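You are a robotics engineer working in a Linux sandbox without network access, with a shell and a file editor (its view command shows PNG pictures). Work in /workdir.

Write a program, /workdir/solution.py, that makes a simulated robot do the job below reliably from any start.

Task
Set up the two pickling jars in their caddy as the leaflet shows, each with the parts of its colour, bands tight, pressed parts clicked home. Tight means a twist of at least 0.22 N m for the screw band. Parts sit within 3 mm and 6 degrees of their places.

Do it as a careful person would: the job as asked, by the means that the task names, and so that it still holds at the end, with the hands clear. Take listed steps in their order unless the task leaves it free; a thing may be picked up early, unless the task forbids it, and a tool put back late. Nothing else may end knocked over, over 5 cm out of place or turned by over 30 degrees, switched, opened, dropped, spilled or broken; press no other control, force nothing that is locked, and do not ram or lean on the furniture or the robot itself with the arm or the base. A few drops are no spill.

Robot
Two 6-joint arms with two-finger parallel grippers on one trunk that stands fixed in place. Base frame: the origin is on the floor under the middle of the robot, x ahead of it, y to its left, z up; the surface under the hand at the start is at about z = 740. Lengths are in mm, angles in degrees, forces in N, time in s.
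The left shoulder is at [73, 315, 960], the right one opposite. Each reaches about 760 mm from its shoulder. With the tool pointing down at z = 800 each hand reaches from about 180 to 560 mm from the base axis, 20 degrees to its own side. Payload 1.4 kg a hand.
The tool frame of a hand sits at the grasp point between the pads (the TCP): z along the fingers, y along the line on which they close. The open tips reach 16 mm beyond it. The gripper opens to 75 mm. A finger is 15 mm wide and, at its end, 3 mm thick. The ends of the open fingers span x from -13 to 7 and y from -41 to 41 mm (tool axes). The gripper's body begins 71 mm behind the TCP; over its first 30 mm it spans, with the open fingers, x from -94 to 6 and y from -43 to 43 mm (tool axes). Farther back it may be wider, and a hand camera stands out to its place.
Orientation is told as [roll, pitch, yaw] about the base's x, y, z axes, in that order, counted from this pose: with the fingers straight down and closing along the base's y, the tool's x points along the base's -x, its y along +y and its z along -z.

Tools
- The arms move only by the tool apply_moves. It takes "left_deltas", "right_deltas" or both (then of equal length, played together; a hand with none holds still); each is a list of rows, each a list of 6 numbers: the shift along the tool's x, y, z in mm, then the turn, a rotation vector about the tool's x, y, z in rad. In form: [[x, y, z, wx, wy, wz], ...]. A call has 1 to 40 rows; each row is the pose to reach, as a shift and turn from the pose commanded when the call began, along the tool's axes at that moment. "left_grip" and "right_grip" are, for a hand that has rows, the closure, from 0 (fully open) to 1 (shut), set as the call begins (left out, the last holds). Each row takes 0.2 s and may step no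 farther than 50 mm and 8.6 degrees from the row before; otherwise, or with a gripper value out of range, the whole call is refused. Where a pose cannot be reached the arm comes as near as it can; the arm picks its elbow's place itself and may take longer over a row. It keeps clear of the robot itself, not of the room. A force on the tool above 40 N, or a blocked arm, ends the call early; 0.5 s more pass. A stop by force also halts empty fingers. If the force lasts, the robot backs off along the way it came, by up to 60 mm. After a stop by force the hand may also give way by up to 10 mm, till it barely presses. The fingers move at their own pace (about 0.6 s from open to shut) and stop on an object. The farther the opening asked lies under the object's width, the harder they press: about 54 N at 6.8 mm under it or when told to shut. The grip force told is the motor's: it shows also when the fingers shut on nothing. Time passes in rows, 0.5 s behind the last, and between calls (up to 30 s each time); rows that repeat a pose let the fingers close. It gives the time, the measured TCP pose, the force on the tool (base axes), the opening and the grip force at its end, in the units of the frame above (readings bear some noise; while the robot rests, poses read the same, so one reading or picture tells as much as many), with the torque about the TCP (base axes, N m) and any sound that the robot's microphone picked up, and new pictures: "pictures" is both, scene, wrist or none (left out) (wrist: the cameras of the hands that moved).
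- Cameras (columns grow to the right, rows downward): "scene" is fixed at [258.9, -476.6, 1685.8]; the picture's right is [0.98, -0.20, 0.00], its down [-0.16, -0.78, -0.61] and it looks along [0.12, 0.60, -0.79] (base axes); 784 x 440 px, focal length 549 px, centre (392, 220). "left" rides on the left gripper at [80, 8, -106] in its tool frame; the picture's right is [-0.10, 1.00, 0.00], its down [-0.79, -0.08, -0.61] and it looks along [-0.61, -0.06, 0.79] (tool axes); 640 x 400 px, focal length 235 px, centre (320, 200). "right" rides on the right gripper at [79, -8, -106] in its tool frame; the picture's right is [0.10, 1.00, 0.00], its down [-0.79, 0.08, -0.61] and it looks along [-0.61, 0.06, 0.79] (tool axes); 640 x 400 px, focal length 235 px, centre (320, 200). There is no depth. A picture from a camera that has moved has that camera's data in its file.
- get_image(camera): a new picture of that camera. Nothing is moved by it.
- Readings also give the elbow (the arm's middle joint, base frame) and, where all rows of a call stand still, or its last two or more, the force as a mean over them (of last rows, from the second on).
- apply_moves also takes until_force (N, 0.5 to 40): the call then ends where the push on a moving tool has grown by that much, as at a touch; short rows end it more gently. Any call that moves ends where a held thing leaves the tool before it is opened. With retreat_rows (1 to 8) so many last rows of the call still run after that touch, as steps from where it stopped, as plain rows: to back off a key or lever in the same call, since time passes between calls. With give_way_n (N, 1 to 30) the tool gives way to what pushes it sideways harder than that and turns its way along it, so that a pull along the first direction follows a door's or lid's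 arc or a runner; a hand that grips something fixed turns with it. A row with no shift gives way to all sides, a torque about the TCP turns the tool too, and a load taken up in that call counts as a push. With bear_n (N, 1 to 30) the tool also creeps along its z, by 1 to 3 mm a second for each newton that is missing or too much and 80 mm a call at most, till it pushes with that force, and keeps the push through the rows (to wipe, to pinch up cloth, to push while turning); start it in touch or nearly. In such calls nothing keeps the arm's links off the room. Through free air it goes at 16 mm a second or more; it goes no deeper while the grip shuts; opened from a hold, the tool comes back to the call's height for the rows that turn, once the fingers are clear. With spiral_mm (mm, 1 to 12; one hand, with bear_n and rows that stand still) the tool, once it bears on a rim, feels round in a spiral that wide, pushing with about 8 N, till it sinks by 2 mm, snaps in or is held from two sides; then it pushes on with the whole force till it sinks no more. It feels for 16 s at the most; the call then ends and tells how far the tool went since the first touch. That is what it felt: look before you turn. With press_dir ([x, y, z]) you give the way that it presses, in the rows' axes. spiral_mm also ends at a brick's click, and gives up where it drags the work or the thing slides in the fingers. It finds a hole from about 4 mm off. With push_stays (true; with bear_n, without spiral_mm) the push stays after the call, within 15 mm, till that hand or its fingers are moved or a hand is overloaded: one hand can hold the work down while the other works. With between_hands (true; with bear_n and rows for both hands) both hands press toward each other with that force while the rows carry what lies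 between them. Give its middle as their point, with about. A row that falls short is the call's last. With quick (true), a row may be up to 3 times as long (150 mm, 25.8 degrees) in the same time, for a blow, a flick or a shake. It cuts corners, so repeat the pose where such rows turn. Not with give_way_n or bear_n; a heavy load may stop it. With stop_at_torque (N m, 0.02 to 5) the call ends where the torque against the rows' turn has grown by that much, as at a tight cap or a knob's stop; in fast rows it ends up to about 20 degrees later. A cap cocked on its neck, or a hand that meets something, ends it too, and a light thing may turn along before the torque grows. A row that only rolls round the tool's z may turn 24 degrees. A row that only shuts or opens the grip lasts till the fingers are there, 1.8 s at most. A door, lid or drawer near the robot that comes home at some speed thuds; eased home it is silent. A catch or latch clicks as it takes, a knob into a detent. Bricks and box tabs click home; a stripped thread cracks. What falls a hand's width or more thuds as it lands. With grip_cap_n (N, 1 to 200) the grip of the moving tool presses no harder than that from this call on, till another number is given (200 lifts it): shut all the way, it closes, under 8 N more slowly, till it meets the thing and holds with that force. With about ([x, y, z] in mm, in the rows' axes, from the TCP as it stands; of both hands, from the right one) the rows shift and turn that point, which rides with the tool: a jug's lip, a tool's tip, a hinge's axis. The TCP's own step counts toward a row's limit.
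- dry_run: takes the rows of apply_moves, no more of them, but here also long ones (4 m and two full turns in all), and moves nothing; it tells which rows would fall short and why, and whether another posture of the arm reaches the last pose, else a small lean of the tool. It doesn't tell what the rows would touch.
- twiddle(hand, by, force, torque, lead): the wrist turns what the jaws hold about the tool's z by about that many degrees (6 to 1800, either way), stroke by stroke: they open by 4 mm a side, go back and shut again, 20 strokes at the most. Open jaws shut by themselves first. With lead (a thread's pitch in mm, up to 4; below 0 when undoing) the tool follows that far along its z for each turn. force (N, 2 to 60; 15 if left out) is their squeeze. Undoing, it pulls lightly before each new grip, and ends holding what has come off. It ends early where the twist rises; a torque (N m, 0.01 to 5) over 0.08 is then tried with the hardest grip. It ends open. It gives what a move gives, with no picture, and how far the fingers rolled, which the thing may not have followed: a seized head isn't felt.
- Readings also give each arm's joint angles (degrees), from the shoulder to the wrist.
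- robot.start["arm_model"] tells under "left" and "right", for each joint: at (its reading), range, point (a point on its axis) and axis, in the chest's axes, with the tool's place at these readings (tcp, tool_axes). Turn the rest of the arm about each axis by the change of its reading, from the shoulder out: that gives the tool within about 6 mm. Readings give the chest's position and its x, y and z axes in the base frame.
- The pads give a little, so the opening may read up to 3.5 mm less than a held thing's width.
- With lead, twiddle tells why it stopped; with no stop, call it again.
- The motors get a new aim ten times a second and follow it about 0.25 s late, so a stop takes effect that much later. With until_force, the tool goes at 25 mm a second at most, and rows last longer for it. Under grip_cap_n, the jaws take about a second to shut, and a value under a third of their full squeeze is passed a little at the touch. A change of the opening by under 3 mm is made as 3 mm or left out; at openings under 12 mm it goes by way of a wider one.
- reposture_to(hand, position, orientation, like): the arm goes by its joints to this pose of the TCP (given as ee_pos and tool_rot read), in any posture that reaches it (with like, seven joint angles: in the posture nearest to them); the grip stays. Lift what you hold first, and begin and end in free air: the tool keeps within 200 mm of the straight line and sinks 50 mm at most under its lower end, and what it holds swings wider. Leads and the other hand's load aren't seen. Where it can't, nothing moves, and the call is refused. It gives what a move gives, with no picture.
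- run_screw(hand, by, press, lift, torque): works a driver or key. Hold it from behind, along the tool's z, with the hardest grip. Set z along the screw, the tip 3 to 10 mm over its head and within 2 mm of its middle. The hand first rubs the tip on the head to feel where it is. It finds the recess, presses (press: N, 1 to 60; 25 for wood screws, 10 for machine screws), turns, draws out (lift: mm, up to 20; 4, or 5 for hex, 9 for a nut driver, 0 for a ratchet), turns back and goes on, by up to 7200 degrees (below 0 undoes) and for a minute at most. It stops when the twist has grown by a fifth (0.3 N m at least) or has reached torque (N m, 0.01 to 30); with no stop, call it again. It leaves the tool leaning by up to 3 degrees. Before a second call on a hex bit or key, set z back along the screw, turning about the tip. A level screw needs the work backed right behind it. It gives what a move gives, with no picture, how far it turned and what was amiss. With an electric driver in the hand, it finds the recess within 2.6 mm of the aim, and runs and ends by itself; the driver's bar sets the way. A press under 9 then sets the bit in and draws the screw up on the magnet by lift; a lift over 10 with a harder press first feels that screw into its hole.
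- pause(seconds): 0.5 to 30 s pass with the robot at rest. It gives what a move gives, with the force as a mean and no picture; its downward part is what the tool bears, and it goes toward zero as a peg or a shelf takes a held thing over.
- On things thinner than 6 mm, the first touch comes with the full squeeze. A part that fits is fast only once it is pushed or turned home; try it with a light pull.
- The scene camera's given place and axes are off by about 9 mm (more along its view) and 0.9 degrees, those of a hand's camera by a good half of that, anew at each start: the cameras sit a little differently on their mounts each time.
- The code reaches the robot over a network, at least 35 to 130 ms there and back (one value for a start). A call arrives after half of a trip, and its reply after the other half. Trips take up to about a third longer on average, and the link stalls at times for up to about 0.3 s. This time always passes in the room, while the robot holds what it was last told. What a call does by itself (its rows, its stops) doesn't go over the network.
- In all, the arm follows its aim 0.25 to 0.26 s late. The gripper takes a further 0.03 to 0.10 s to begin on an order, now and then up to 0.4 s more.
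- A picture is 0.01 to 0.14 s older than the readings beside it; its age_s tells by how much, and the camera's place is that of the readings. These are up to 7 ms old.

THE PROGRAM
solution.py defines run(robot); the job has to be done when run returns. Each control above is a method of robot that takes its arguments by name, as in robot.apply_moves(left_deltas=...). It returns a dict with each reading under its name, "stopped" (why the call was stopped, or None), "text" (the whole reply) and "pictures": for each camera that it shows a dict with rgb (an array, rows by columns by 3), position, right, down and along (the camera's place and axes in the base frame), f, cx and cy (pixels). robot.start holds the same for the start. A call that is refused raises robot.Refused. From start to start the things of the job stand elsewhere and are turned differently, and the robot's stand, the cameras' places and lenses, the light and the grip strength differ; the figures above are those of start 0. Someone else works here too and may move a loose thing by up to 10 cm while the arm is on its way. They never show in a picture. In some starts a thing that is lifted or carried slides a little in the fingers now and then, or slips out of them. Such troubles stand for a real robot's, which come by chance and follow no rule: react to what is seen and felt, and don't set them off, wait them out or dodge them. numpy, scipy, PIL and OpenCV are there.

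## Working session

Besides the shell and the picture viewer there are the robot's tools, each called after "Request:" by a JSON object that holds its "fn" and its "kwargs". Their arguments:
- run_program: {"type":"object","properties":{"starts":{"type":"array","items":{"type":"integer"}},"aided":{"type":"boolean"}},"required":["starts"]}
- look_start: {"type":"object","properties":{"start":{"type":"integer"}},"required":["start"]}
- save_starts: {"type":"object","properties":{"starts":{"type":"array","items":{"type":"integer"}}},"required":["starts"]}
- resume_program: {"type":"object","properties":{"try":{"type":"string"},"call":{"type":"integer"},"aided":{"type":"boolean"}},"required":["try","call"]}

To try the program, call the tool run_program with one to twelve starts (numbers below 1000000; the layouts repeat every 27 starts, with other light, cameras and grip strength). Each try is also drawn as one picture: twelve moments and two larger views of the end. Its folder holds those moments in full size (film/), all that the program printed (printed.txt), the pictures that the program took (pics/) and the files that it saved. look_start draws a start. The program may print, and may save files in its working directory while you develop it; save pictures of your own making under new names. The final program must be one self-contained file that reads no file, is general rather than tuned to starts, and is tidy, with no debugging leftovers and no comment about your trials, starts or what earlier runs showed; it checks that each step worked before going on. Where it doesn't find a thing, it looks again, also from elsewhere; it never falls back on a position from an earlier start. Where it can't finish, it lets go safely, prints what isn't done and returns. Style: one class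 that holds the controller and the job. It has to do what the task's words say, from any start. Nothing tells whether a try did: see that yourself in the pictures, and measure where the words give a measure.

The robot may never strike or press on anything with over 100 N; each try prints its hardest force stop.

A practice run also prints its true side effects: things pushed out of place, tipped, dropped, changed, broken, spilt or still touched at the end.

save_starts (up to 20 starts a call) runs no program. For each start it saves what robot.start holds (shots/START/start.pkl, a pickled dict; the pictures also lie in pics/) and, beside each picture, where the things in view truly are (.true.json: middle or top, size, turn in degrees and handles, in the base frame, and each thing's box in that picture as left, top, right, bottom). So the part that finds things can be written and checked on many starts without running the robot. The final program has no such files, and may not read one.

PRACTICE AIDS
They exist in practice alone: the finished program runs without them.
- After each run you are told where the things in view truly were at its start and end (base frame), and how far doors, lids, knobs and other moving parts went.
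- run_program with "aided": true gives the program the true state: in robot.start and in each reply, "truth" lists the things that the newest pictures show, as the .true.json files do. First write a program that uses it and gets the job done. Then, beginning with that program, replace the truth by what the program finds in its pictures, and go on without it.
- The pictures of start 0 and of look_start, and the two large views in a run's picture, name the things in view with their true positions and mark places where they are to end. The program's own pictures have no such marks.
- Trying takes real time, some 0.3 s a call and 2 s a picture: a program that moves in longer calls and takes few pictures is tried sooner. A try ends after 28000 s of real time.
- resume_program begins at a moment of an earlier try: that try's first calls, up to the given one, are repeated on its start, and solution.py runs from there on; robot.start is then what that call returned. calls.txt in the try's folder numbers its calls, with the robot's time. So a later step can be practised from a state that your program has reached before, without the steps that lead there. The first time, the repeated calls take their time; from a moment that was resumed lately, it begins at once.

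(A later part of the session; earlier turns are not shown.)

View /workdir/runs/048_start145/film.png

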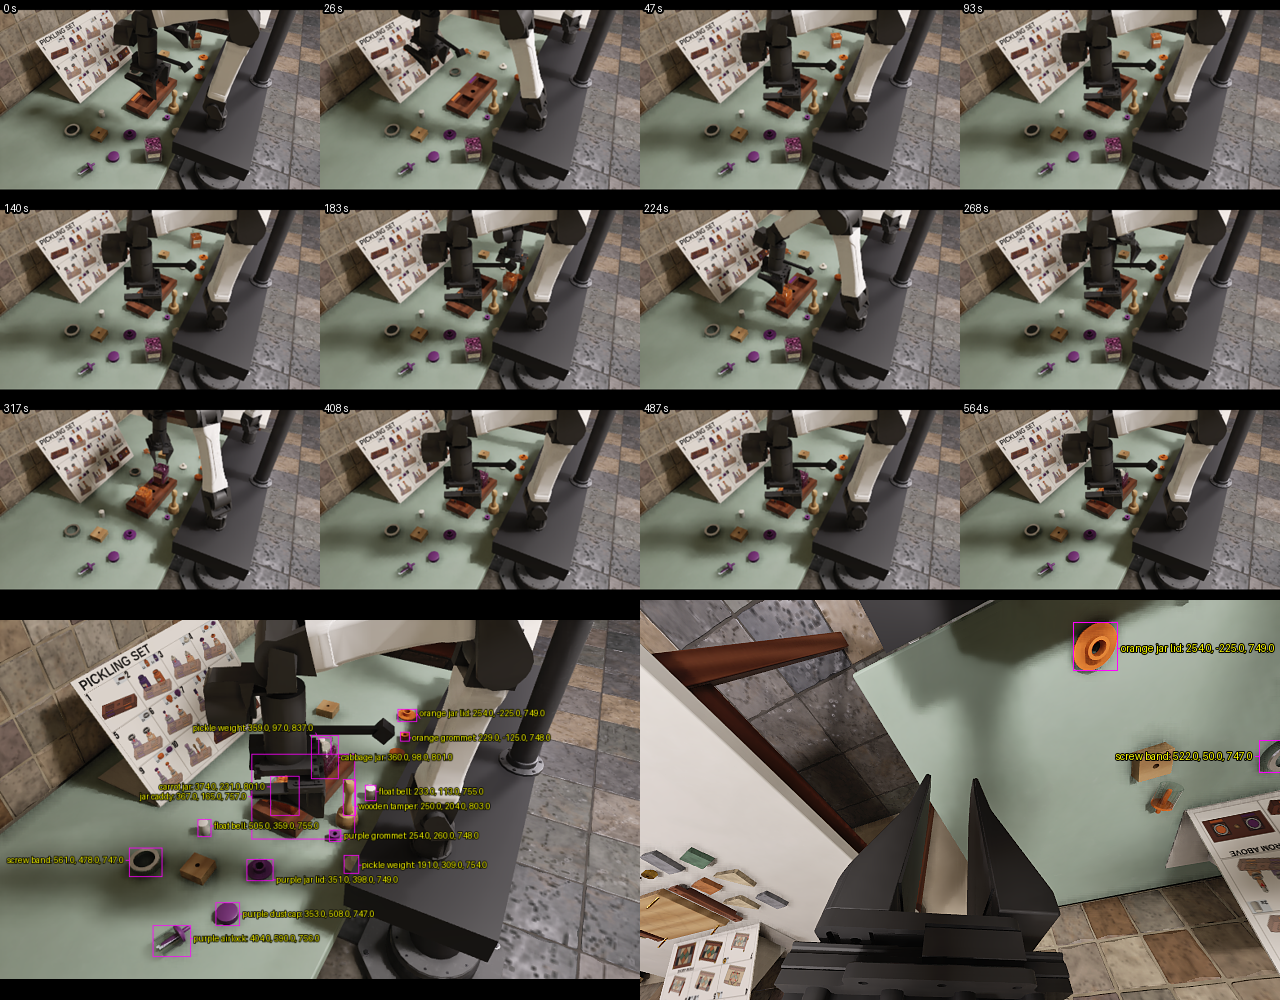

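```bash
cd /workdir; ls; ls src dev; wc -l src/*; cat dev/t126.py; ls runs 2>/dev/null | tail -20
```

```text
build.sh
dev
pics
runs
shots
solution.py
src
src_v1
src_v2
src_v3
src_v4
src_v5
src_v6
start0
v
dev:
A.txt
B.txt
__pycache__
arm1.py
arm2.py
arm3.py
arm4.py
ba.pkl
ba.py
bells.py
cache.py
cal1.py
close.py
crop.py
e1.py
e2.py
e40.py
e41.py
ed.py
ends.py
ex.py
exp1.py
exp2.py
fa.py
fing.py
geo.json
id1.py
id2.py
id3.py
id4.py
job.py
k2.py
keep.py
keep2.py
kin.py
lab.py
labels.pkl
lag.py
leaf.py
leaf2.py
log.txt
o0.txt
o27.txt
poses_005_start0.pkl
poses_005_start27.pkl
presses.py
reg.py
show.py
sim.py
slid.py
sum.sh
sv.py
svall.py
t1.py
t10.py
t11.py
t12.py
t126.py
t126b.py
t13.py
t14.py
t15.py
t16.py
t17.py
t18.py
t19.py
t2.py
t20.py
t21.py
t22.py
t23.py
t24.py
t25.py
t26.py
t27.py
t28.py
t3.py
t30.py
t31.py
t32.py
t33.py
t4.py
t5.py
t6.py
t7.py
t8.py
t9.py
t_dbg.py
t_dbg2.py
t_f.py
t_jar.py
t_jar2.py
t_jar3.py
t_label.py
t_label2.py
t_pre.py
t_survey.py
t_w.py
tb.py
tb2.py
tb3.py
vis.py
why.py
wrapper.py
zoom.py

src:
a_head.py
b_shapes.py
c_vision.py
d_hand.py
e_model.py
f_move.py
g_plan.py
h_work.py
i_job.py
   180 src/a_head.py
   158 src/b_shapes.py
   247 src/c_vision.py
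    78 src/d_hand.py
   556 src/e_model.py
   240 src/f_move.py
   174 src/g_plan.py
   308 src/h_work.py
   232 src/i_job.py
  2173 total
from lab import *
import re
run='043_start126'
ns=sorted(int(re.search(r'look_(\d+)',f).group(1)) for f in glob.glob(f'/workdir/runs/{run}/look_*.pkl'))
ims=[]
for n in [n for n in ns if n<70 or 768<n<824]:
    c,arm,v=replay(run,n); cam=c.recall(v); P=apply(inverse(cam),np.array([[304,-441,755.]]))
    if not in_sight(v,P,False)[0]: continue
    uv=project(v,P)[0]; r=60*v.f/P[0,2]; W=240;k=W/2/r; M=np.array([[-k,0,W/2+k*uv[0]],[0,-k,W/2+k*uv[1]]])
    im=cv2.warpAffine(v.rgb,M,(W,W),flags=cv2.INTER_CUBIC); cv2.putText(im,f'{n}',(5,20),0,.6,(255,255,0),2)
    t=np.dstack([tint(v,'white')]*3)
    if c.leaflet is not None: t[...,0]=np.where(c.covered(v,cam,'white'),160,t[...,0])
    ims.append((im,cv2.warpAffine(t,M,(W,W),flags=cv2.INTER_NEAREST)))
ims=ims[:16]; print(len(ims)); n=8; rows=[]
for i in range(0,len(ims),n):
    part=ims[i:i+n]; pad=[ims[0][0]*0]*(n-len(part)); rows+=[a for a,b in part]+pad+[b for a,b in part]+pad
sheet(rows,n)
043_start111
043_start112
043_start118
043_start126
044_start118
045_start118
046_start104
047_start109
048_start113
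048_start114
048_start115
048_start116
048_start117
048_start119
048_start120
048_start121
048_start122
048_start123
048_start124
048_start145
```

```bash
cd /workdir; cat src/a_head.py src/b_shapes.py src/c_vision.py
```

```text
"""Sets up the two pickling jars in their caddy, step by step as the leaflet shows.

One Kalman filter holds the pose of every thing together with the errors of both arms and their
cameras; each hand picture updates it by fitting the outlines of the things' shapes to the edges.
Grasps, places to hand things over and paths are searched anew from that model before each move.
The arms are soft, so a push is commanded as the joint offsets that yield the wanted force.
Lengths are in mm, angles in rad unless they are given to np.radians, forces in N.
"""
from contextlib import contextmanager, suppress
from functools import cache
from itertools import accumulate, islice, product
from types import SimpleNamespace

import cv2
import numpy as np
from scipy.spatial.transform import Rotation

cv2.setNumThreads(1)

TABLE = 740.0
# The robot's plate and the shoulders on it, as boxes of lower and upper corner.
TRUNK = np.array([[[-200, -420, 790], [135, 420, 875]], [[-200, -380, 0], [100, 380, 1000]]])
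UP = np.array([0.0, 0.0, 1.0])
DOWN = np.diag([-1.0, 1.0, -1.0])


class Record(SimpleNamespace):
    """Named values; a record equals only itself."""

    __eq__, __ne__, __hash__ = object.__eq__, object.__ne__, object.__hash__


# ---------------------------------------------------------------- poses

def frame(p=(0, 0, 0), R=np.eye(3)):
    p, R = np.asarray(p, float), np.asarray(R, float)
    T = np.zeros(np.broadcast_shapes(p.shape[:-1], R.shape[:-2]) + (4, 4))
    T[..., :3, :3], T[..., :3, 3], T[..., 3, 3] = R, p, 1
    return T


def spin(axis, angle):
    c, s = np.cos(angle), np.sin(angle)
    i, j = (axis + 1) % 3, (axis + 2) % 3
    R = np.zeros(np.shape(angle) + (3, 3))
    R[..., axis, axis], R[..., i, i], R[..., j, j], R[..., i, j], R[..., j, i] = 1, c, c, -s, s
    return R


def inverse(T):
    R = np.swapaxes(T[..., :3, :3], -1, -2)
    return frame(-(R @ T[..., :3, 3:])[..., 0], R)


def apply(T, points):
    return points @ np.swapaxes(T[..., :3, :3], -1, -2) + T[..., None, :3, 3]


def step_to_pose(step):
    return frame(step[..., :3], Rotation.from_rotvec(step[..., 3:]).as_matrix())


def pose_to_step(T):
    return np.concatenate([T[..., :3, 3], Rotation.from_matrix(T[..., :3, :3]).as_rotvec()], -1)


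def adjoint(T):
    R = T[:3, :3]
    return np.block([[R, np.cross(T[:3, 3], R.T).T], [np.zeros((3, 3)), R]])


def heading(v):
    return np.arctan2(v[..., 1], v[..., 0])


def wrapped(angle):
    return (angle + np.pi) % (2 * np.pi) - np.pi


def length(v):
    return np.linalg.norm(v, axis=-1)


def ramp(x, low, high):
    return np.clip((x - low) / (high - low), 0, 1)


def doubt(shift, turn):
    """Covariance of a pose from its spreads in mm and degrees."""
    return np.diag(np.r_[np.broadcast_to(shift, 3), np.radians(np.broadcast_to(turn, 3))] ** 2)


# ---------------------------------------------------------------- arms

JOINTS = [0, 1, 3, 4, 5, 6]
AXES = [2, 1, 1, 1, 0, 2]
REST = np.radians([0, 0, 90, 90, 90, 0])
STRETCHED = np.radians(-57)
STIFFNESS = np.array([80.0, 80.0, 80.0, 10.0, 10.0, 10.0])
FRICTION = np.radians([0.19, 0.5, 0.35, 0.3, 0.36, 0.34])
# Spread of the joints' reading errors: offset, drift, play under load, flex per N m, backlash.
JOINT_DOUBT = np.radians([[1.5, 1.5, 1.5, 4.0, 2.0, 2.0],
                          [0.07, 0.04, 0.05, 0.12, 0.12, 0.1],
                          [0.0, 0.0, 0.0, 0.4, 0.25, 0.0],
                          [0.03, 0.05, 0.15, 0.6, 0.4, 0.0],
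                          [0.15, 0.03, 0.03, 0.05, 0.08, 0.1]])


def arm_geometry(model, chest):
    """Joint centres, signs and limits, with the angles counted from the posture REST."""
    points = np.array(model["point"])[JOINTS] + chest
    axes = np.array(model["axis"])[JOINTS]
    tcp = np.array(model["tcp"]) + chest
    back = REST - np.radians(model["at"])[JOINTS]
    for i in range(6):
        R = Rotation.from_rotvec(axes[i] * back[i]).as_matrix()
        points[i + 1:] = (points[i + 1:] - points[i]) @ R.T + points[i]
        axes[i + 1:] = axes[i + 1:] @ R.T
        tcp = R @ (tcp - points[i]) + points[i]
    points = points.round()
    points[4] = points[5] = points[5, 0], points[5, 1], points[4, 2]
    sign = np.sign(axes[range(6), AXES])
    limits = np.sort(sign[:, None] * (np.radians(model["range"])[JOINTS] - REST[:, None]), axis=1)
    limits[2:4, 0] = np.radians([-71, -165])
    return Record(points=points, tcp=tcp, sign=sign, limits=limits)


def links(geometry, q):
    """Poses of the six joints and of the tool."""
    T, poses = np.eye(4), []
    for i, offset in enumerate(np.diff(geometry.points, axis=0, prepend=0)):
        T = T @ frame(offset, spin(AXES[i], q[..., i]))
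        poses.append(T)
    return np.stack(poses + [T @ frame(geometry.tcp - geometry.points[5], DOWN)], axis=-3)


def tool_at(geometry, q):
    return links(geometry, q)[..., 6, :, :]


def joints_for(geometry, T):
    """Inverse kinematics; a pose out of reach yields the arm stretched toward it."""
    R = T[..., :3, :3] @ DOWN
    wrist = T[..., :3, 3] - R @ (geometry.tcp - geometry.points[5]) - geometry.points[0]
    swing = heading(wrist)
    M = spin(2, -swing) @ R
    slope = np.arctan2(M[..., 0, 2], M[..., 2, 2])
    stub, upper, fore, drop = np.diff(geometry.points[:5], axis=0) @ [1, 0, 1j]
    reach = length(wrist[..., :2]) + 1j * wrist[..., 2] - stub - drop * np.exp(-1j * slope)
    cosine = (abs(reach) ** 2 - abs(upper) ** 2 - abs(fore) ** 2) / (2 * abs(upper * fore))
    elbow = np.maximum(np.arccos(np.clip(cosine, -1, 1)) + np.angle(fore / upper), geometry.limits[2, 0])
    shoulder = np.angle((upper + fore * np.exp(-1j * elbow)) / reach)
    return np.stack([swing, shoulder, elbow, wrapped(slope - shoulder - elbow),
                     -np.arcsin(np.clip(M[..., 1, 2], -1, 1)), np.arctan2(M[..., 1, 0], M[..., 1, 1])], -1)


def joint_axes(poses):
    return np.stack([poses[..., i, :3, axis] for i, axis in enumerate(AXES)], axis=-2)


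def torques(poses, point, force):
    """Joint torques (N m) of a force that acts at a point of the last link."""
    lever = (point[..., None, :] - poses[..., :6, :3, 3]) / 1000
    return (np.cross(lever, np.asarray(force)[..., None, :]) * joint_axes(poses)).sum(-1)


def gravity_torques(poses):
    P = poses[..., :3, 3]
    hand = (poses[..., 6, :, :] @ [-44, 0, -100, 1])[..., :3]
    centres = [(P[..., i, :] + P[..., i + 1, :]) / 2 for i in (1, 2, 3)] + [P[..., 5, :], hand]
    return sum(torques(poses, centre, -9.81 * mass * UP) * (np.arange(6) <= i + 1)
               for i, (centre, mass) in enumerate(zip(centres, (1.4, 1.0, 0.45, 0.4, 0.7))))


def error_terms(geometry, q, load, slack):
    """What each row of JOINT_DOUBT is multiplied by, at a posture and a load on the tool."""
    poses = links(geometry, q)
    torque = gravity_torques(poses) + torques(poses, poses[..., 6, :3, 3], load)
    return np.stack(np.broadcast_arrays(1.0, 1.0, np.tanh(torque / 0.1), torque, slack), axis=-2)


# ---------------------------------------------------------------- shapes

def solid(profile, core=(0, 0), at=(0, 0), hole=False):
    """A rectangle of half sizes core, grown by the radius that the profile gives for each height."""
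    r, z = np.array(profile, float).T
    return Record(r=r, z=z, rising=z + 1e-4 * np.arange(len(z)), core=np.array(core, float),
                  at=np.array(at, float), hole=hole)


def ring(s, i, count=24):
    angle = (np.arange(count) + 0.5) * 2 * np.pi / count
    way = np.c_[np.cos(angle), np.sin(angle)]
    return np.c_[s.at + s.core * np.sign(way) + s.r[i] * way, np.full(count, s.z[i])]


def patches(solids):
    """Convex pieces that add to a silhouette, or cut from it, as pairs of corners and value."""
    return [(np.vstack([ring(s, i), ring(s, min(i + 1, len(s.r) - 1))]), int(not s.hole))
            for s in solids for i in range(max(len(s.r) - 1, 1))]


def finger_patches(opening):
    points = np.vstack([FINGER, [[7, 64, -68], [-90, 38, -62]]]) + [0, opening / 2 - 37.5, 0]
    return [(piece * [1, side, 1], 1) for piece in (points[1:6], points[[0, 1, 5, 6, 7]]) for side in (-1, 1)]


def shape(solids, lines=(), tinted=None, glass=(), clear_above=-1, **rest):
    """Opaque solids, lines drawn on them, the part that shows the thing's colour, and glass round them."""
    hull = glass or [s for s in solids if not s.hole]
    height = max(s.z[-1] for s in hull)
    radius = max(length(s.core) + s.r.max() for s in hull)
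    return Record(solids=solids, lines=[np.array(line, float) for line in lines], glass=glass, hull=hull, clear_above=clear_above,
                  tinted=patches(tinted or [s for s in solids if not s.hole]), height=height, radius=radius,
                  middle=UP * height / 2, bound=np.hypot(radius, height / 2), **rest)


def rectangle(centre, u, v):
    return [np.add(centre, np.multiply(u, a) + np.multiply(v, b))
            for a, b in ((-1, -1), (1, -1), (1, 1), (-1, 1), (-1, -1))]


POCKETS = {"purple": -68.0, "orange": 68.0}
TAG_Y = -43.7
LABEL = np.array([0, -29.6, 47.6])
LEAFLET = np.array([[0, 212, 0], [0, -212, 0], [145, -212, 267], [145, 212, 267]])
FINGER = np.array([[6, 62.6, -52], [6, 45.4, -11.6], [5.6, 40.7, 16.1], [5.6, 38, 16.1],
                   [-7.4, 37.6, 14.6], [-47, 39.5, -31]])

SHAPES = {
    "caddy": shape(
        [solid([(0, 0), (0, 34)], (125, 55)), solid([(10.4, 10), (10.4, 34)], hole=True)]
        + [solid([(2, 10), (2, 32), (4, 34)], (28, 28), (x, 0), hole=True) for x in POCKETS.values()],
        [rectangle((x, TAG_Y, 34), (28.4, 0, 0), (0, 6.9, 0)) for x in POCKETS.values()], turns=2),
    "jar": shape(
        [solid([(7.3, 4.2), (7.3, 72.8)], (19.5, 19.5))], [rectangle(LABEL, (20.5, 0, 0), (0, 0, 11.7))],
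        glass=[solid([(8, 0), (8, 78.2)], (21, 21)), solid([(25, 78.2), (25, 102)])], clear_above=65, turns=4),
    "weight": shape([solid([(18.8, 0), (20, 2), (20, 8.7), (6.8, 8.7), (6.8, 25.6), (4.8, 27.5)])], turns=0),
    "lid": shape([solid([(19.5, 0), (21, 4.8), (25, 4.8), (25, 7.3), (11.9, 7.3), (11.9, 18)]),
                  solid([(7, 0), (7, 16), (8.2, 18)], hole=True)], turns=0),
    "band": shape([solid([(29, 0), (29, 12.7), (28, 15)]),
                   solid([(25.5, 0), (25.5, 13), (20.3, 13), (20.3, 15)], hole=True)],
                  tinted=[solid([(29, 13), (28, 15)]), solid([(20.3, 14)], hole=True)], turns=0),
    "grommet": shape([solid([(5.4, 0), (7, 2), (7, 8), (11, 8), (11, 17)]),
                      solid([(3.7, 0), (3.7, 16), (4.7, 17)], hole=True)], turns=0),
    "airlock": shape([solid([(2.4, 0), (3.4, 1), (3.4, 13), (7.3, 13), (16.5, 18.3), (16.5, 21.9),
                             (4.1, 21.9), (4.1, 50.3), (2.5, 52)])],
                     glass=[solid([(3.4, 0), (3.4, 18.3)]), solid([(16.5, 18.3), (16.5, 60)])], turns=0),
    "bell": shape([solid([(11, 0), (11, 28.8), (6, 30)]), solid([(9.5, 0), (9.5, 28)], hole=True)], turns=0),
    "cap": shape([solid([(19.5, 0), (19.5, 12.4), (10, 14)]), solid([(17, 0), (17, 11)], hole=True)], turns=0),
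    "tamper": shape([solid([(10, 0), (10, 32), (6.9, 46), (6.9, 70), (11, 81), (11, 98), (7, 104)])], turns=0),
    "holder": shape([solid([(24, 0), (24, 11), (19.7, 30)]), solid([(11, 11), (11, 30)], hole=True)], turns=0),
    "block": shape([solid([(0, 0), (0, 21.5)], (24, 24)), solid([(3.9, 5), (3.9, 21.5)], hole=True)], turns=4),
    "fingers": Record(solids=[], glass=[], clear_above=-99, lines=[FINGER, FINGER * [1, -1, 1]], tinted=finger_patches(75),
                      middle=np.zeros(3), bound=60),
}
HOLDER_FLOOR = 11.0
SHAPES["stand"] = shape(SHAPES["holder"].hull + [solid(np.c_[s.r, s.z + HOLDER_FLOOR]) for s in SHAPES["tamper"].hull],
                        turns=0)


def corners(form):
    return np.vstack([ring(s, i, 8) for s in form.hull for i in range(len(s.r))])


def radial(s, P):
    d = np.abs(P[..., :2] - s.at) - s.core
    x, y = d[..., 0], d[..., 1]
    return np.hypot(np.maximum(x, 0), np.maximum(y, 0)) + np.minimum(np.maximum(x, y), 0)


def inside(solids, P, skin=0.15):
    result, z = np.zeros(P.shape[:-1], bool), P[..., 2]
    for s in solids:
        beyond = radial(s, P) - np.interp(z, s.rising, s.r)
        if s.hole:
            result &= (beyond > skin) | (z < s.z[0] - skin) | (z > s.z[-1] + skin)
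        else:
            result |= (beyond < -skin) & (z > s.z[0] + skin) & (z < s.z[-1] - skin)
    return result


def distance(form, P):
    """About how far points in a shape's frame lie from its hull; below zero inside."""
    result = np.inf
    for s in form.hull:
        out = radial(s, P)
        for r, low, high in zip(np.maximum(s.r[:-1], s.r[1:]), s.z[:-1], s.z[1:]):
            if high > low:
                x, y = out - r, np.maximum(low - P[..., 2], P[..., 2] - high)
                result = np.minimum(result, np.hypot(np.maximum(x, 0), np.maximum(y, 0)) + np.minimum(np.maximum(x, y), 0))
    return result


def outline(solids, lines, eye, spacing):
    """Points and tangents along lines, along the creases of solids and along their limbs as seen from eye."""
    points, tangents = [], []
    segments = [pair for line in lines for pair in zip(line[:-1], line[1:])]
    for s in solids:
        for i, (r, z) in enumerate(zip(s.r, s.z)):
            if s.core.any():
                for k, side in product((0, 1), (-1, 1)):
                    along, across = np.eye(3)[k], np.eye(3)[1 - k]
                    middle = np.r_[s.at, z] + side * (s.core[1 - k] + r) * across
                    segments.append((middle - s.core[k] * along, middle + s.core[k] * along))
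            if r > 2:
                points.append(ring(s, i, 4 * int(np.clip(1.6 * r / spacing, 1 if s.core.any() else 3, 18))))
                outward = points[-1][:, :2] - s.at
                tangents.append(np.cross(UP, np.c_[outward - s.core * np.sign(outward), np.zeros(len(outward))]))
            if s.hole or i == 0 or z - s.z[i - 1] < 2.5:
                continue
            for corner in set(product(*zip(s.core, -s.core))):
                away, below = eye[:2] - corner, np.r_[corner, s.z[i - 1]]
                cosine = (r + (r - s.r[i - 1]) / (z - s.z[i - 1]) * (eye[2] - z)) / (length(away) + 1e-6)
                angles = heading(away) + np.arccos(cosine) * np.array([-1, 1]) if abs(cosine) < 1 else np.zeros(0)
                ways = [way for way in spin(2, angles)[:, :, 0] if (way[:2] * corner >= 0).all()] if r else [0 * UP]
                segments += [(below + s.r[i - 1] * way, np.r_[corner, z] + r * way) for way in ways]
    for start, end in segments:
        count = int(np.clip(length(end - start) / spacing, 1, 40))
        points.append(start + (np.arange(count)[:, None] + 0.5) / count * (end - start))
        tangents.append(np.tile(end - start, (count, 1)))
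    tangents = np.vstack(tangents)
    return np.vstack(points), tangents / length(tangents)[:, None]


RAY = np.r_[0.6:30:1.1, 30:60:3, 60:260:10]


def hidden(form, points, eye):
    """Which points the shape hides from eye, both given in its own frame."""
    way = (eye - points) / length(eye - points)[:, None]
    nearest = ((form.middle - points) * way).sum(1)
    passing = (length(points + nearest[:, None] * way - form.middle) < form.bound) & (nearest > -form.bound)
    steps = np.maximum(nearest[passing] - form.bound, 0)[:, None] + RAY[RAY < 2 * form.bound]
    result = np.zeros(len(points), bool)
    result[passing] = inside(form.solids, points[passing, None] + steps[..., None] * way[passing, None]).any(1)
    return result


# ---------------------------------------------------------------- pictures

# How far a pixel is of a colour, from its log red/green, log blue/green and log brightness,
# each counted from that of the table.
TINTS = {
    "table": lambda r, b, l: ramp(r, 0.06, 0.03) * ramp(b, 0.15, 0.08),
    "purple": lambda r, b, l: ramp(np.minimum(r, b), 0.1, 0.4),
    "orange": lambda r, b, l: ramp(np.minimum(r - 0.1, -b), 0.15, 0.45),
    "carrot": lambda r, b, l: ramp(r, 0.15, 0.35) * ramp(b, -0.05, -0.2),
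    "cabbage": lambda r, b, l: ramp(r, 0.1, 0.3) * ramp(b, -0.05, 0.1),
    "brown": lambda r, b, l: ramp(r, 0.25, 0.45),
    "wood": lambda r, b, l: ramp(r, 0.1, 0.22) * ramp(r, 0.55, 0.45) * ramp(b, -0.1, -0.22),
    "white": lambda r, b, l: ramp(r, 0.38, 0.3) * np.maximum(ramp(r, 0.02, 0.06) * ramp(b, -0.19, -0.11) * ramp(l, -0.7, -0.4),
                                                             ramp(b, 0.05, 0.09) * ramp(l, 0.06, 0.14)),
    "dark": lambda r, b, l: ramp(l, -0.6, -1.0) * ramp(r, 0.0, 0.05) * ramp(r, 0.4, 0.3),
    "metal": lambda r, b, l: ramp(r, 0.03, 0.11) * ramp(r, 0.45, 0.35) * ramp(abs(b), 0.3, 0.2),
}


def develop(view, green):
    """Gives a view its colour ratios, counted from the table's colour nearby; returns the table's mean colour."""
    logs = np.log(cv2.GaussianBlur(view.rgb.astype(np.float32), (0, 0), 0.7) + 4)
    ratios = np.dstack([logs[..., 0] - logs[..., 1], logs[..., 2] - logs[..., 1], logs.mean(2)])
    lit = ~view.mask & (view.rgb[..., 1] > 24)
    greenest = min(np.percentile(ratios[..., 0] + ~lit, 3), green[0] + 0.05)
    table = lit & (ratios[..., 0] < greenest + 0.05) & (abs(ratios[..., 1] - green[1]) < 0.2)
    if table.sum() > 4000:
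        green = np.median(ratios[table], axis=0)
    ratios -= green
    for _ in range(5):
        table = lit & (ratios[..., 0] < 0.035) & (abs(ratios[..., 1]) < 0.2)
        small = cv2.resize(np.dstack([ratios * table[..., None], table]).astype(np.float32), None,
                           fx=0.125, fy=0.125, interpolation=cv2.INTER_AREA)
        small = cv2.GaussianBlur(small, (0, 0), 2.5)
        ratios -= cv2.resize(small[..., :3] / (small[..., 3:] + 0.1), table.shape[::-1])
    view.ratios, view.tints = ratios.astype(np.float16), {}
    return green


def tint(view, colour):
    if colour not in view.tints:
        share = TINTS[colour](*np.moveaxis(view.ratios.astype(np.float32), 2, 0))
        view.tints[colour] = np.uint8(255 * share)
    return view.tints[colour]


def project(view, P):
    return P[..., :2] / np.maximum(P[..., 2:], 5) * view.f + view.centre


def sample(image, uv):
    """Interpolated values at pixels given as rows x columns x 2; zero outside the image."""
    return cv2.remap(image, uv.astype(np.float32), None, cv2.INTER_LINEAR).astype(np.float32)


def in_sight(view, P, masked=True):
    """Which points, given in the camera's frame, lie in the picture and not behind the gripper."""
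    uv = project(view, P)
    size = np.array(view.mask.shape[::-1])
    column, row = np.moveaxis(np.clip(uv, 0, size - 1).astype(int), -1, 0)
    return (P[..., 2] > 20) & ((uv > 4) & (uv < size - 5)).all(-1) & ~(view.mask[row, column] & masked)


def silhouette(view, pieces, A):
    """The pixels that convex pieces cover when their pose in the camera's frame is A."""
    image = np.zeros(view.mask.shape, np.uint8)
    for points, value in pieces:
        P = apply(A, points)
        if P[:, 2].max() > 20:
            uv = np.clip(project(view, P), -2000, 2000)
            outward = uv - uv.mean(0)
            hull = cv2.convexHull(np.int32(16 * uv - 8 * outward / (length(outward)[:, None] + 0.5)))
            cv2.fillConvexPoly(image, hull, value, shift=4)
    return image


def grown(image, pixels):
    return cv2.dilate(np.uint8(image), np.ones((2 * pixels + 1,) * 2, np.uint8)) > 0


def gripper_mask(view, tool, opening):
    """The pixels that the gripper covers when its pose in the camera's frame is tool."""
    body = np.array(list(product((7, -94), (-45, 45), (-62, -100))) + list(product((-15,), (-35, 35), (-150,))))
    return grown(silhouette(view, finger_patches(opening) + [(body, 1)], tool), 3)


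def pixel_rates(view, A, points, tangents):
    """Pixels and normals of outline points, and how far along the normals a step of the pose moves them."""
    P = apply(A, points)
    uv = project(view, P)
    along = project(view, P + 0.1 * tangents @ A[:3, :3].T) - uv
    normal = along[:, ::-1] * [1, -1] / (length(along)[:, None] + 1e-9)
    rate = np.c_[normal, -(normal * P[:, :2]).sum(1) / P[:, 2]] * view.f / P[:, 2:] @ A[:3, :3]
    return uv, normal, np.c_[rate, np.cross(points, rate)]


def colour_steps(share, uv, inward, reach):
    """Offsets along inward to where a colour begins, and how clearly it does."""
    offsets = np.arange(-reach, reach + 0.1, 0.5)
    profile = sample(share, uv[:, None] + np.arange(-reach - 3, reach + 3.1, 0.5)[:, None] * inward[:, None]) / 255
    total = np.cumsum(profile, axis=1)
    rise = (total[:, 12:] - 2 * total[:, 6:-6] + total[:, :-12]) / 6
    best = (rise * np.exp(-0.5 * (offsets / reach) ** 2)).argmax(1)
    return offsets[best] + 0.25, ramp(rise[np.arange(len(best)), best], 0.15, 0.6)


def edge_steps(view, uv, normal, reach):
    """Offsets along normal to the nearest edge, and how clear it is."""
    offsets = np.arange(-reach - 1.5, reach + 1.6, 0.5)
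    line = uv[:, None] + offsets[:, None] * normal[:, None]
    along = (normal[:, ::-1] * [1, -1])[:, None]
    profile = np.sqrt(sum(sample(view.rgb, line + k * along) for k in (-1, 0, 1)) / 3 + 2)
    slope = profile[:, 4:] + profile[:, 3:-1] - profile[:, 1:-3] - profile[:, :-4]
    grey = slope.mean(-1, keepdims=True)
    strength = np.sqrt(grey[..., 0] ** 2 + 4 * ((slope - grey) ** 2).mean(-1)) / 2
    before, here, after, offsets = strength[:, :-2], strength[:, 1:-1], strength[:, 2:], offsets[3:-3]
    score = ((here >= before) & (here >= after)) * np.minimum(here, 1.5) * np.exp(-0.5 * (offsets / (0.6 * reach)) ** 2)
    best = np.arange(len(uv)), score.argmax(1)
    fine = (before - after)[best] / np.minimum((before - 2 * here + after)[best], -1e-6) / 4
    return offsets[best[1]] + np.clip(fine, -0.25, 0.25), (score[best] > 0) * ramp(here[best], 0.25, 0.85)


def on_edges(view, P, tangents):
    """How clearly each outline point, given in the camera's frame, lies on an edge of the picture."""
    if len(P) == 0:
        return np.zeros(0)
    offsets, clear = edge_steps(view, *pixel_rates(view, np.eye(4), P, tangents)[:2], 1.5)
    return clear * (abs(offsets) < 0.8)


def sides(view, pieces, A, points, tangents):
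    """For outline points, the sign of the normal that leads into the silhouette; zero off its border."""
    uv, normal, _ = pixel_rates(view, A, points, tangents)
    cover = sample(255 * silhouette(view, pieces, A), uv[:, None] + [[1.5], [-1.5]] * normal[:, None])
    return np.round((cover[:, 0] - cover[:, 1]) / 255)


def edges(view, form, A):
    """Points and tangents of the edges that a shape may show; glass shows its silhouette alone."""
    eye = inverse(A)[:3, 3]
    spacing = 3.5 * length(eye - form.middle) / view.f
    points, tangents = outline(form.solids, form.lines, eye, spacing)
    if form.glass:
        more, along = outline(form.glass, [], eye, spacing)
        border = sides(view, patches(form.glass), A, more, along) != 0
        return np.vstack([points, more[border]]), np.vstack([tangents, along[border]])
    return points, tangents


def fit(view, form, colour, A, expected, covariance, visible, coarse=True):
    """Fits a shape to the picture, from the pose A on and held toward the expected one.

    A coarse fit goes by the colour first, and is left out where the nearest edges would do as well.
    Gives the pose, the quadratic form of its fit there, the share of the outline that lies on
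    edges and the share that has the right colour inside; None if too little of it is in sight.
    """
    points = np.vstack([piece for piece, _ in form.tinted])[::7]
    points = points[in_sight(view, apply(A, points), False)]
    if len(points) == 0:
        return None
    rates = pixel_rates(view, A, points, np.cross(points - form.middle, inverse(A)[:3, 3]) / 1e4)[2]
    reach = min(3 * np.sqrt((rates @ covariance * rates).sum(1).mean()), 16) * coarse
    if coarse and reach < 3:
        return None
    reaches = [round(r) for r in (reach, reach * 0.6, reach * 0.35, 3.0) if 3 <= r <= reach] + [2.0, 1.5, 1.5]
    for turn, reach in enumerate(reaches):
        if turn == 0 or reach == 2:
            points, tangents = edges(view, form, A)
            seen = visible(points, A)
            if seen.sum() < 12:
                return None
            points, tangents = points[seen], tangents[seen]
            side = sides(view, form.tinted, A, points, tangents) * (points[:, 2] > form.clear_above)
        uv, normal, rates = pixel_rates(view, A, points, tangents)
        if reach > 2:
            offsets, clear = colour_steps(tint(view, colour), uv, side[:, None] * normal, reach)
            offsets = offsets * side
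        else:
            offsets, clear = edge_steps(view, uv, normal, reach)
        done, step = pose_to_step(inverse(expected) @ A), np.zeros(6)
        for scale in (reach, reach / 2, reach / 3):
            weight = clear / (1 + ((offsets - rates @ step) / scale) ** 2) / (0.4 * reach) ** 2
            H, b = rates.T * weight @ rates, rates.T @ (weight * offsets)
            step = covariance @ np.linalg.solve(np.eye(6) + H @ covariance, b + H @ done) - done
        A = A @ step_to_pose(step)
    inner = (uv + 2 * side[:, None] * normal)[side != 0]
    coloured, bare = (sample(tint(view, c), inner[None]).mean() / 255 for c in (colour, "table")) if len(inner) > 5 else (1, 0)
    support = np.mean(clear * (abs(offsets - rates @ step) < 0.8))
    damping = np.linalg.inv(np.eye(6) + H @ doubt(0.1 + length(A[:3, 3]) / 1200, 0.3 + 20 / form.bound))
    return Record(A=A, H=damping @ H, b=damping @ (b - H @ step), count=len(points), coloured=coloured,
                  support=support, merit=support - 0.35 - 0.6 * max(0.5 - max(coloured, 0.35 * (1 - bare)), 0))


def misfit(fitted, expected, covariance):
    """How unlikely a fit is, in squared spreads, for a pose that was expected with this covariance."""
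    offset = pose_to_step(inverse(fitted.A) @ expected)
    pull = fitted.b - fitted.H @ offset
    cost = offset @ fitted.H @ offset - 2 * fitted.b @ offset
    return cost - pull @ covariance @ np.linalg.solve(np.eye(6) + fitted.H @ covariance, pull)


def on_plane(view, camera, uv, height):
    way = (uv - view.centre) / view.f @ camera[:3, :2].T + camera[:3, 2]
    return camera[:3, 3] + way * (height - camera[2, 3]) / np.minimum(way[..., 2:], -1e-3)


def sightings(view, camera, form, colour, stances, ignored):
    """Poses on the table at which a shape, in one of its stances, covers a patch of its colour."""
    patches = np.uint8((tint(view, colour) > 127) & ~ignored)
    count, labels, boxes, centres = cv2.connectedComponentsWithStats(patches)
    found = []
    for label in range(1, count):
        left, top, width, height, area = boxes[label]
        height_of_middle = TABLE + apply(stances[0], form.middle[None])[0, 2]
        spot = on_plane(view, camera, centres[label], height_of_middle)
        size = 2 * form.bound * view.f / max(apply(inverse(camera), spot[None])[0, 2], 20)
        if area < 25 or length(spot - camera[:3, 3]) > 750 or not 0.3 * size < np.hypot(width, height) < 2.4 * size:
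            continue
        corner = np.maximum([left, top] - np.int32(size / 2), 0)
        window = np.s_[corner[1]:top + height + int(size / 2), corner[0]:left + width + int(size / 2)]
        part = Record(f=view.f, centre=view.centre - corner, mask=ignored[window])
        patch, tried = labels[window] == label, []
        if tint(view, "table")[window][grown(patch, 5) & ~grown(patch, 2)].mean() < 60:
            continue
        for stance in stances:
            place = spot * [1, 1, 0] + TABLE * UP
            for _ in range(3):
                pose = frame(place) @ stance
                whole = silhouette(part, form.tinted, inverse(camera) @ pose) > 0
                cover = whole & ~part.mask
                if not cover.any():
                    break
                middle = np.argwhere(cover).mean(0)[::-1]
                place = place + spot - on_plane(part, camera, middle, height_of_middle)
            else:
                hit = (cover & patch).sum()
                overlap = hit / (cover.sum() + area - hit)
                framed = in_sight(view, apply(inverse(camera) @ pose, corners(form)), False)
                shown = cover.sum() / whole.sum() * framed.mean()
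                tried.append(Record(view=view, camera=camera, pose=pose, overlap=overlap, shown=shown, area=area))
        best = max(tried, key=lambda t: t.overlap, default=None)
        if best and best.overlap > 0.3 and best.shown > 0.5:
            best.pixels = np.nonzero(labels == label)
            found.append(best)
    return found
```

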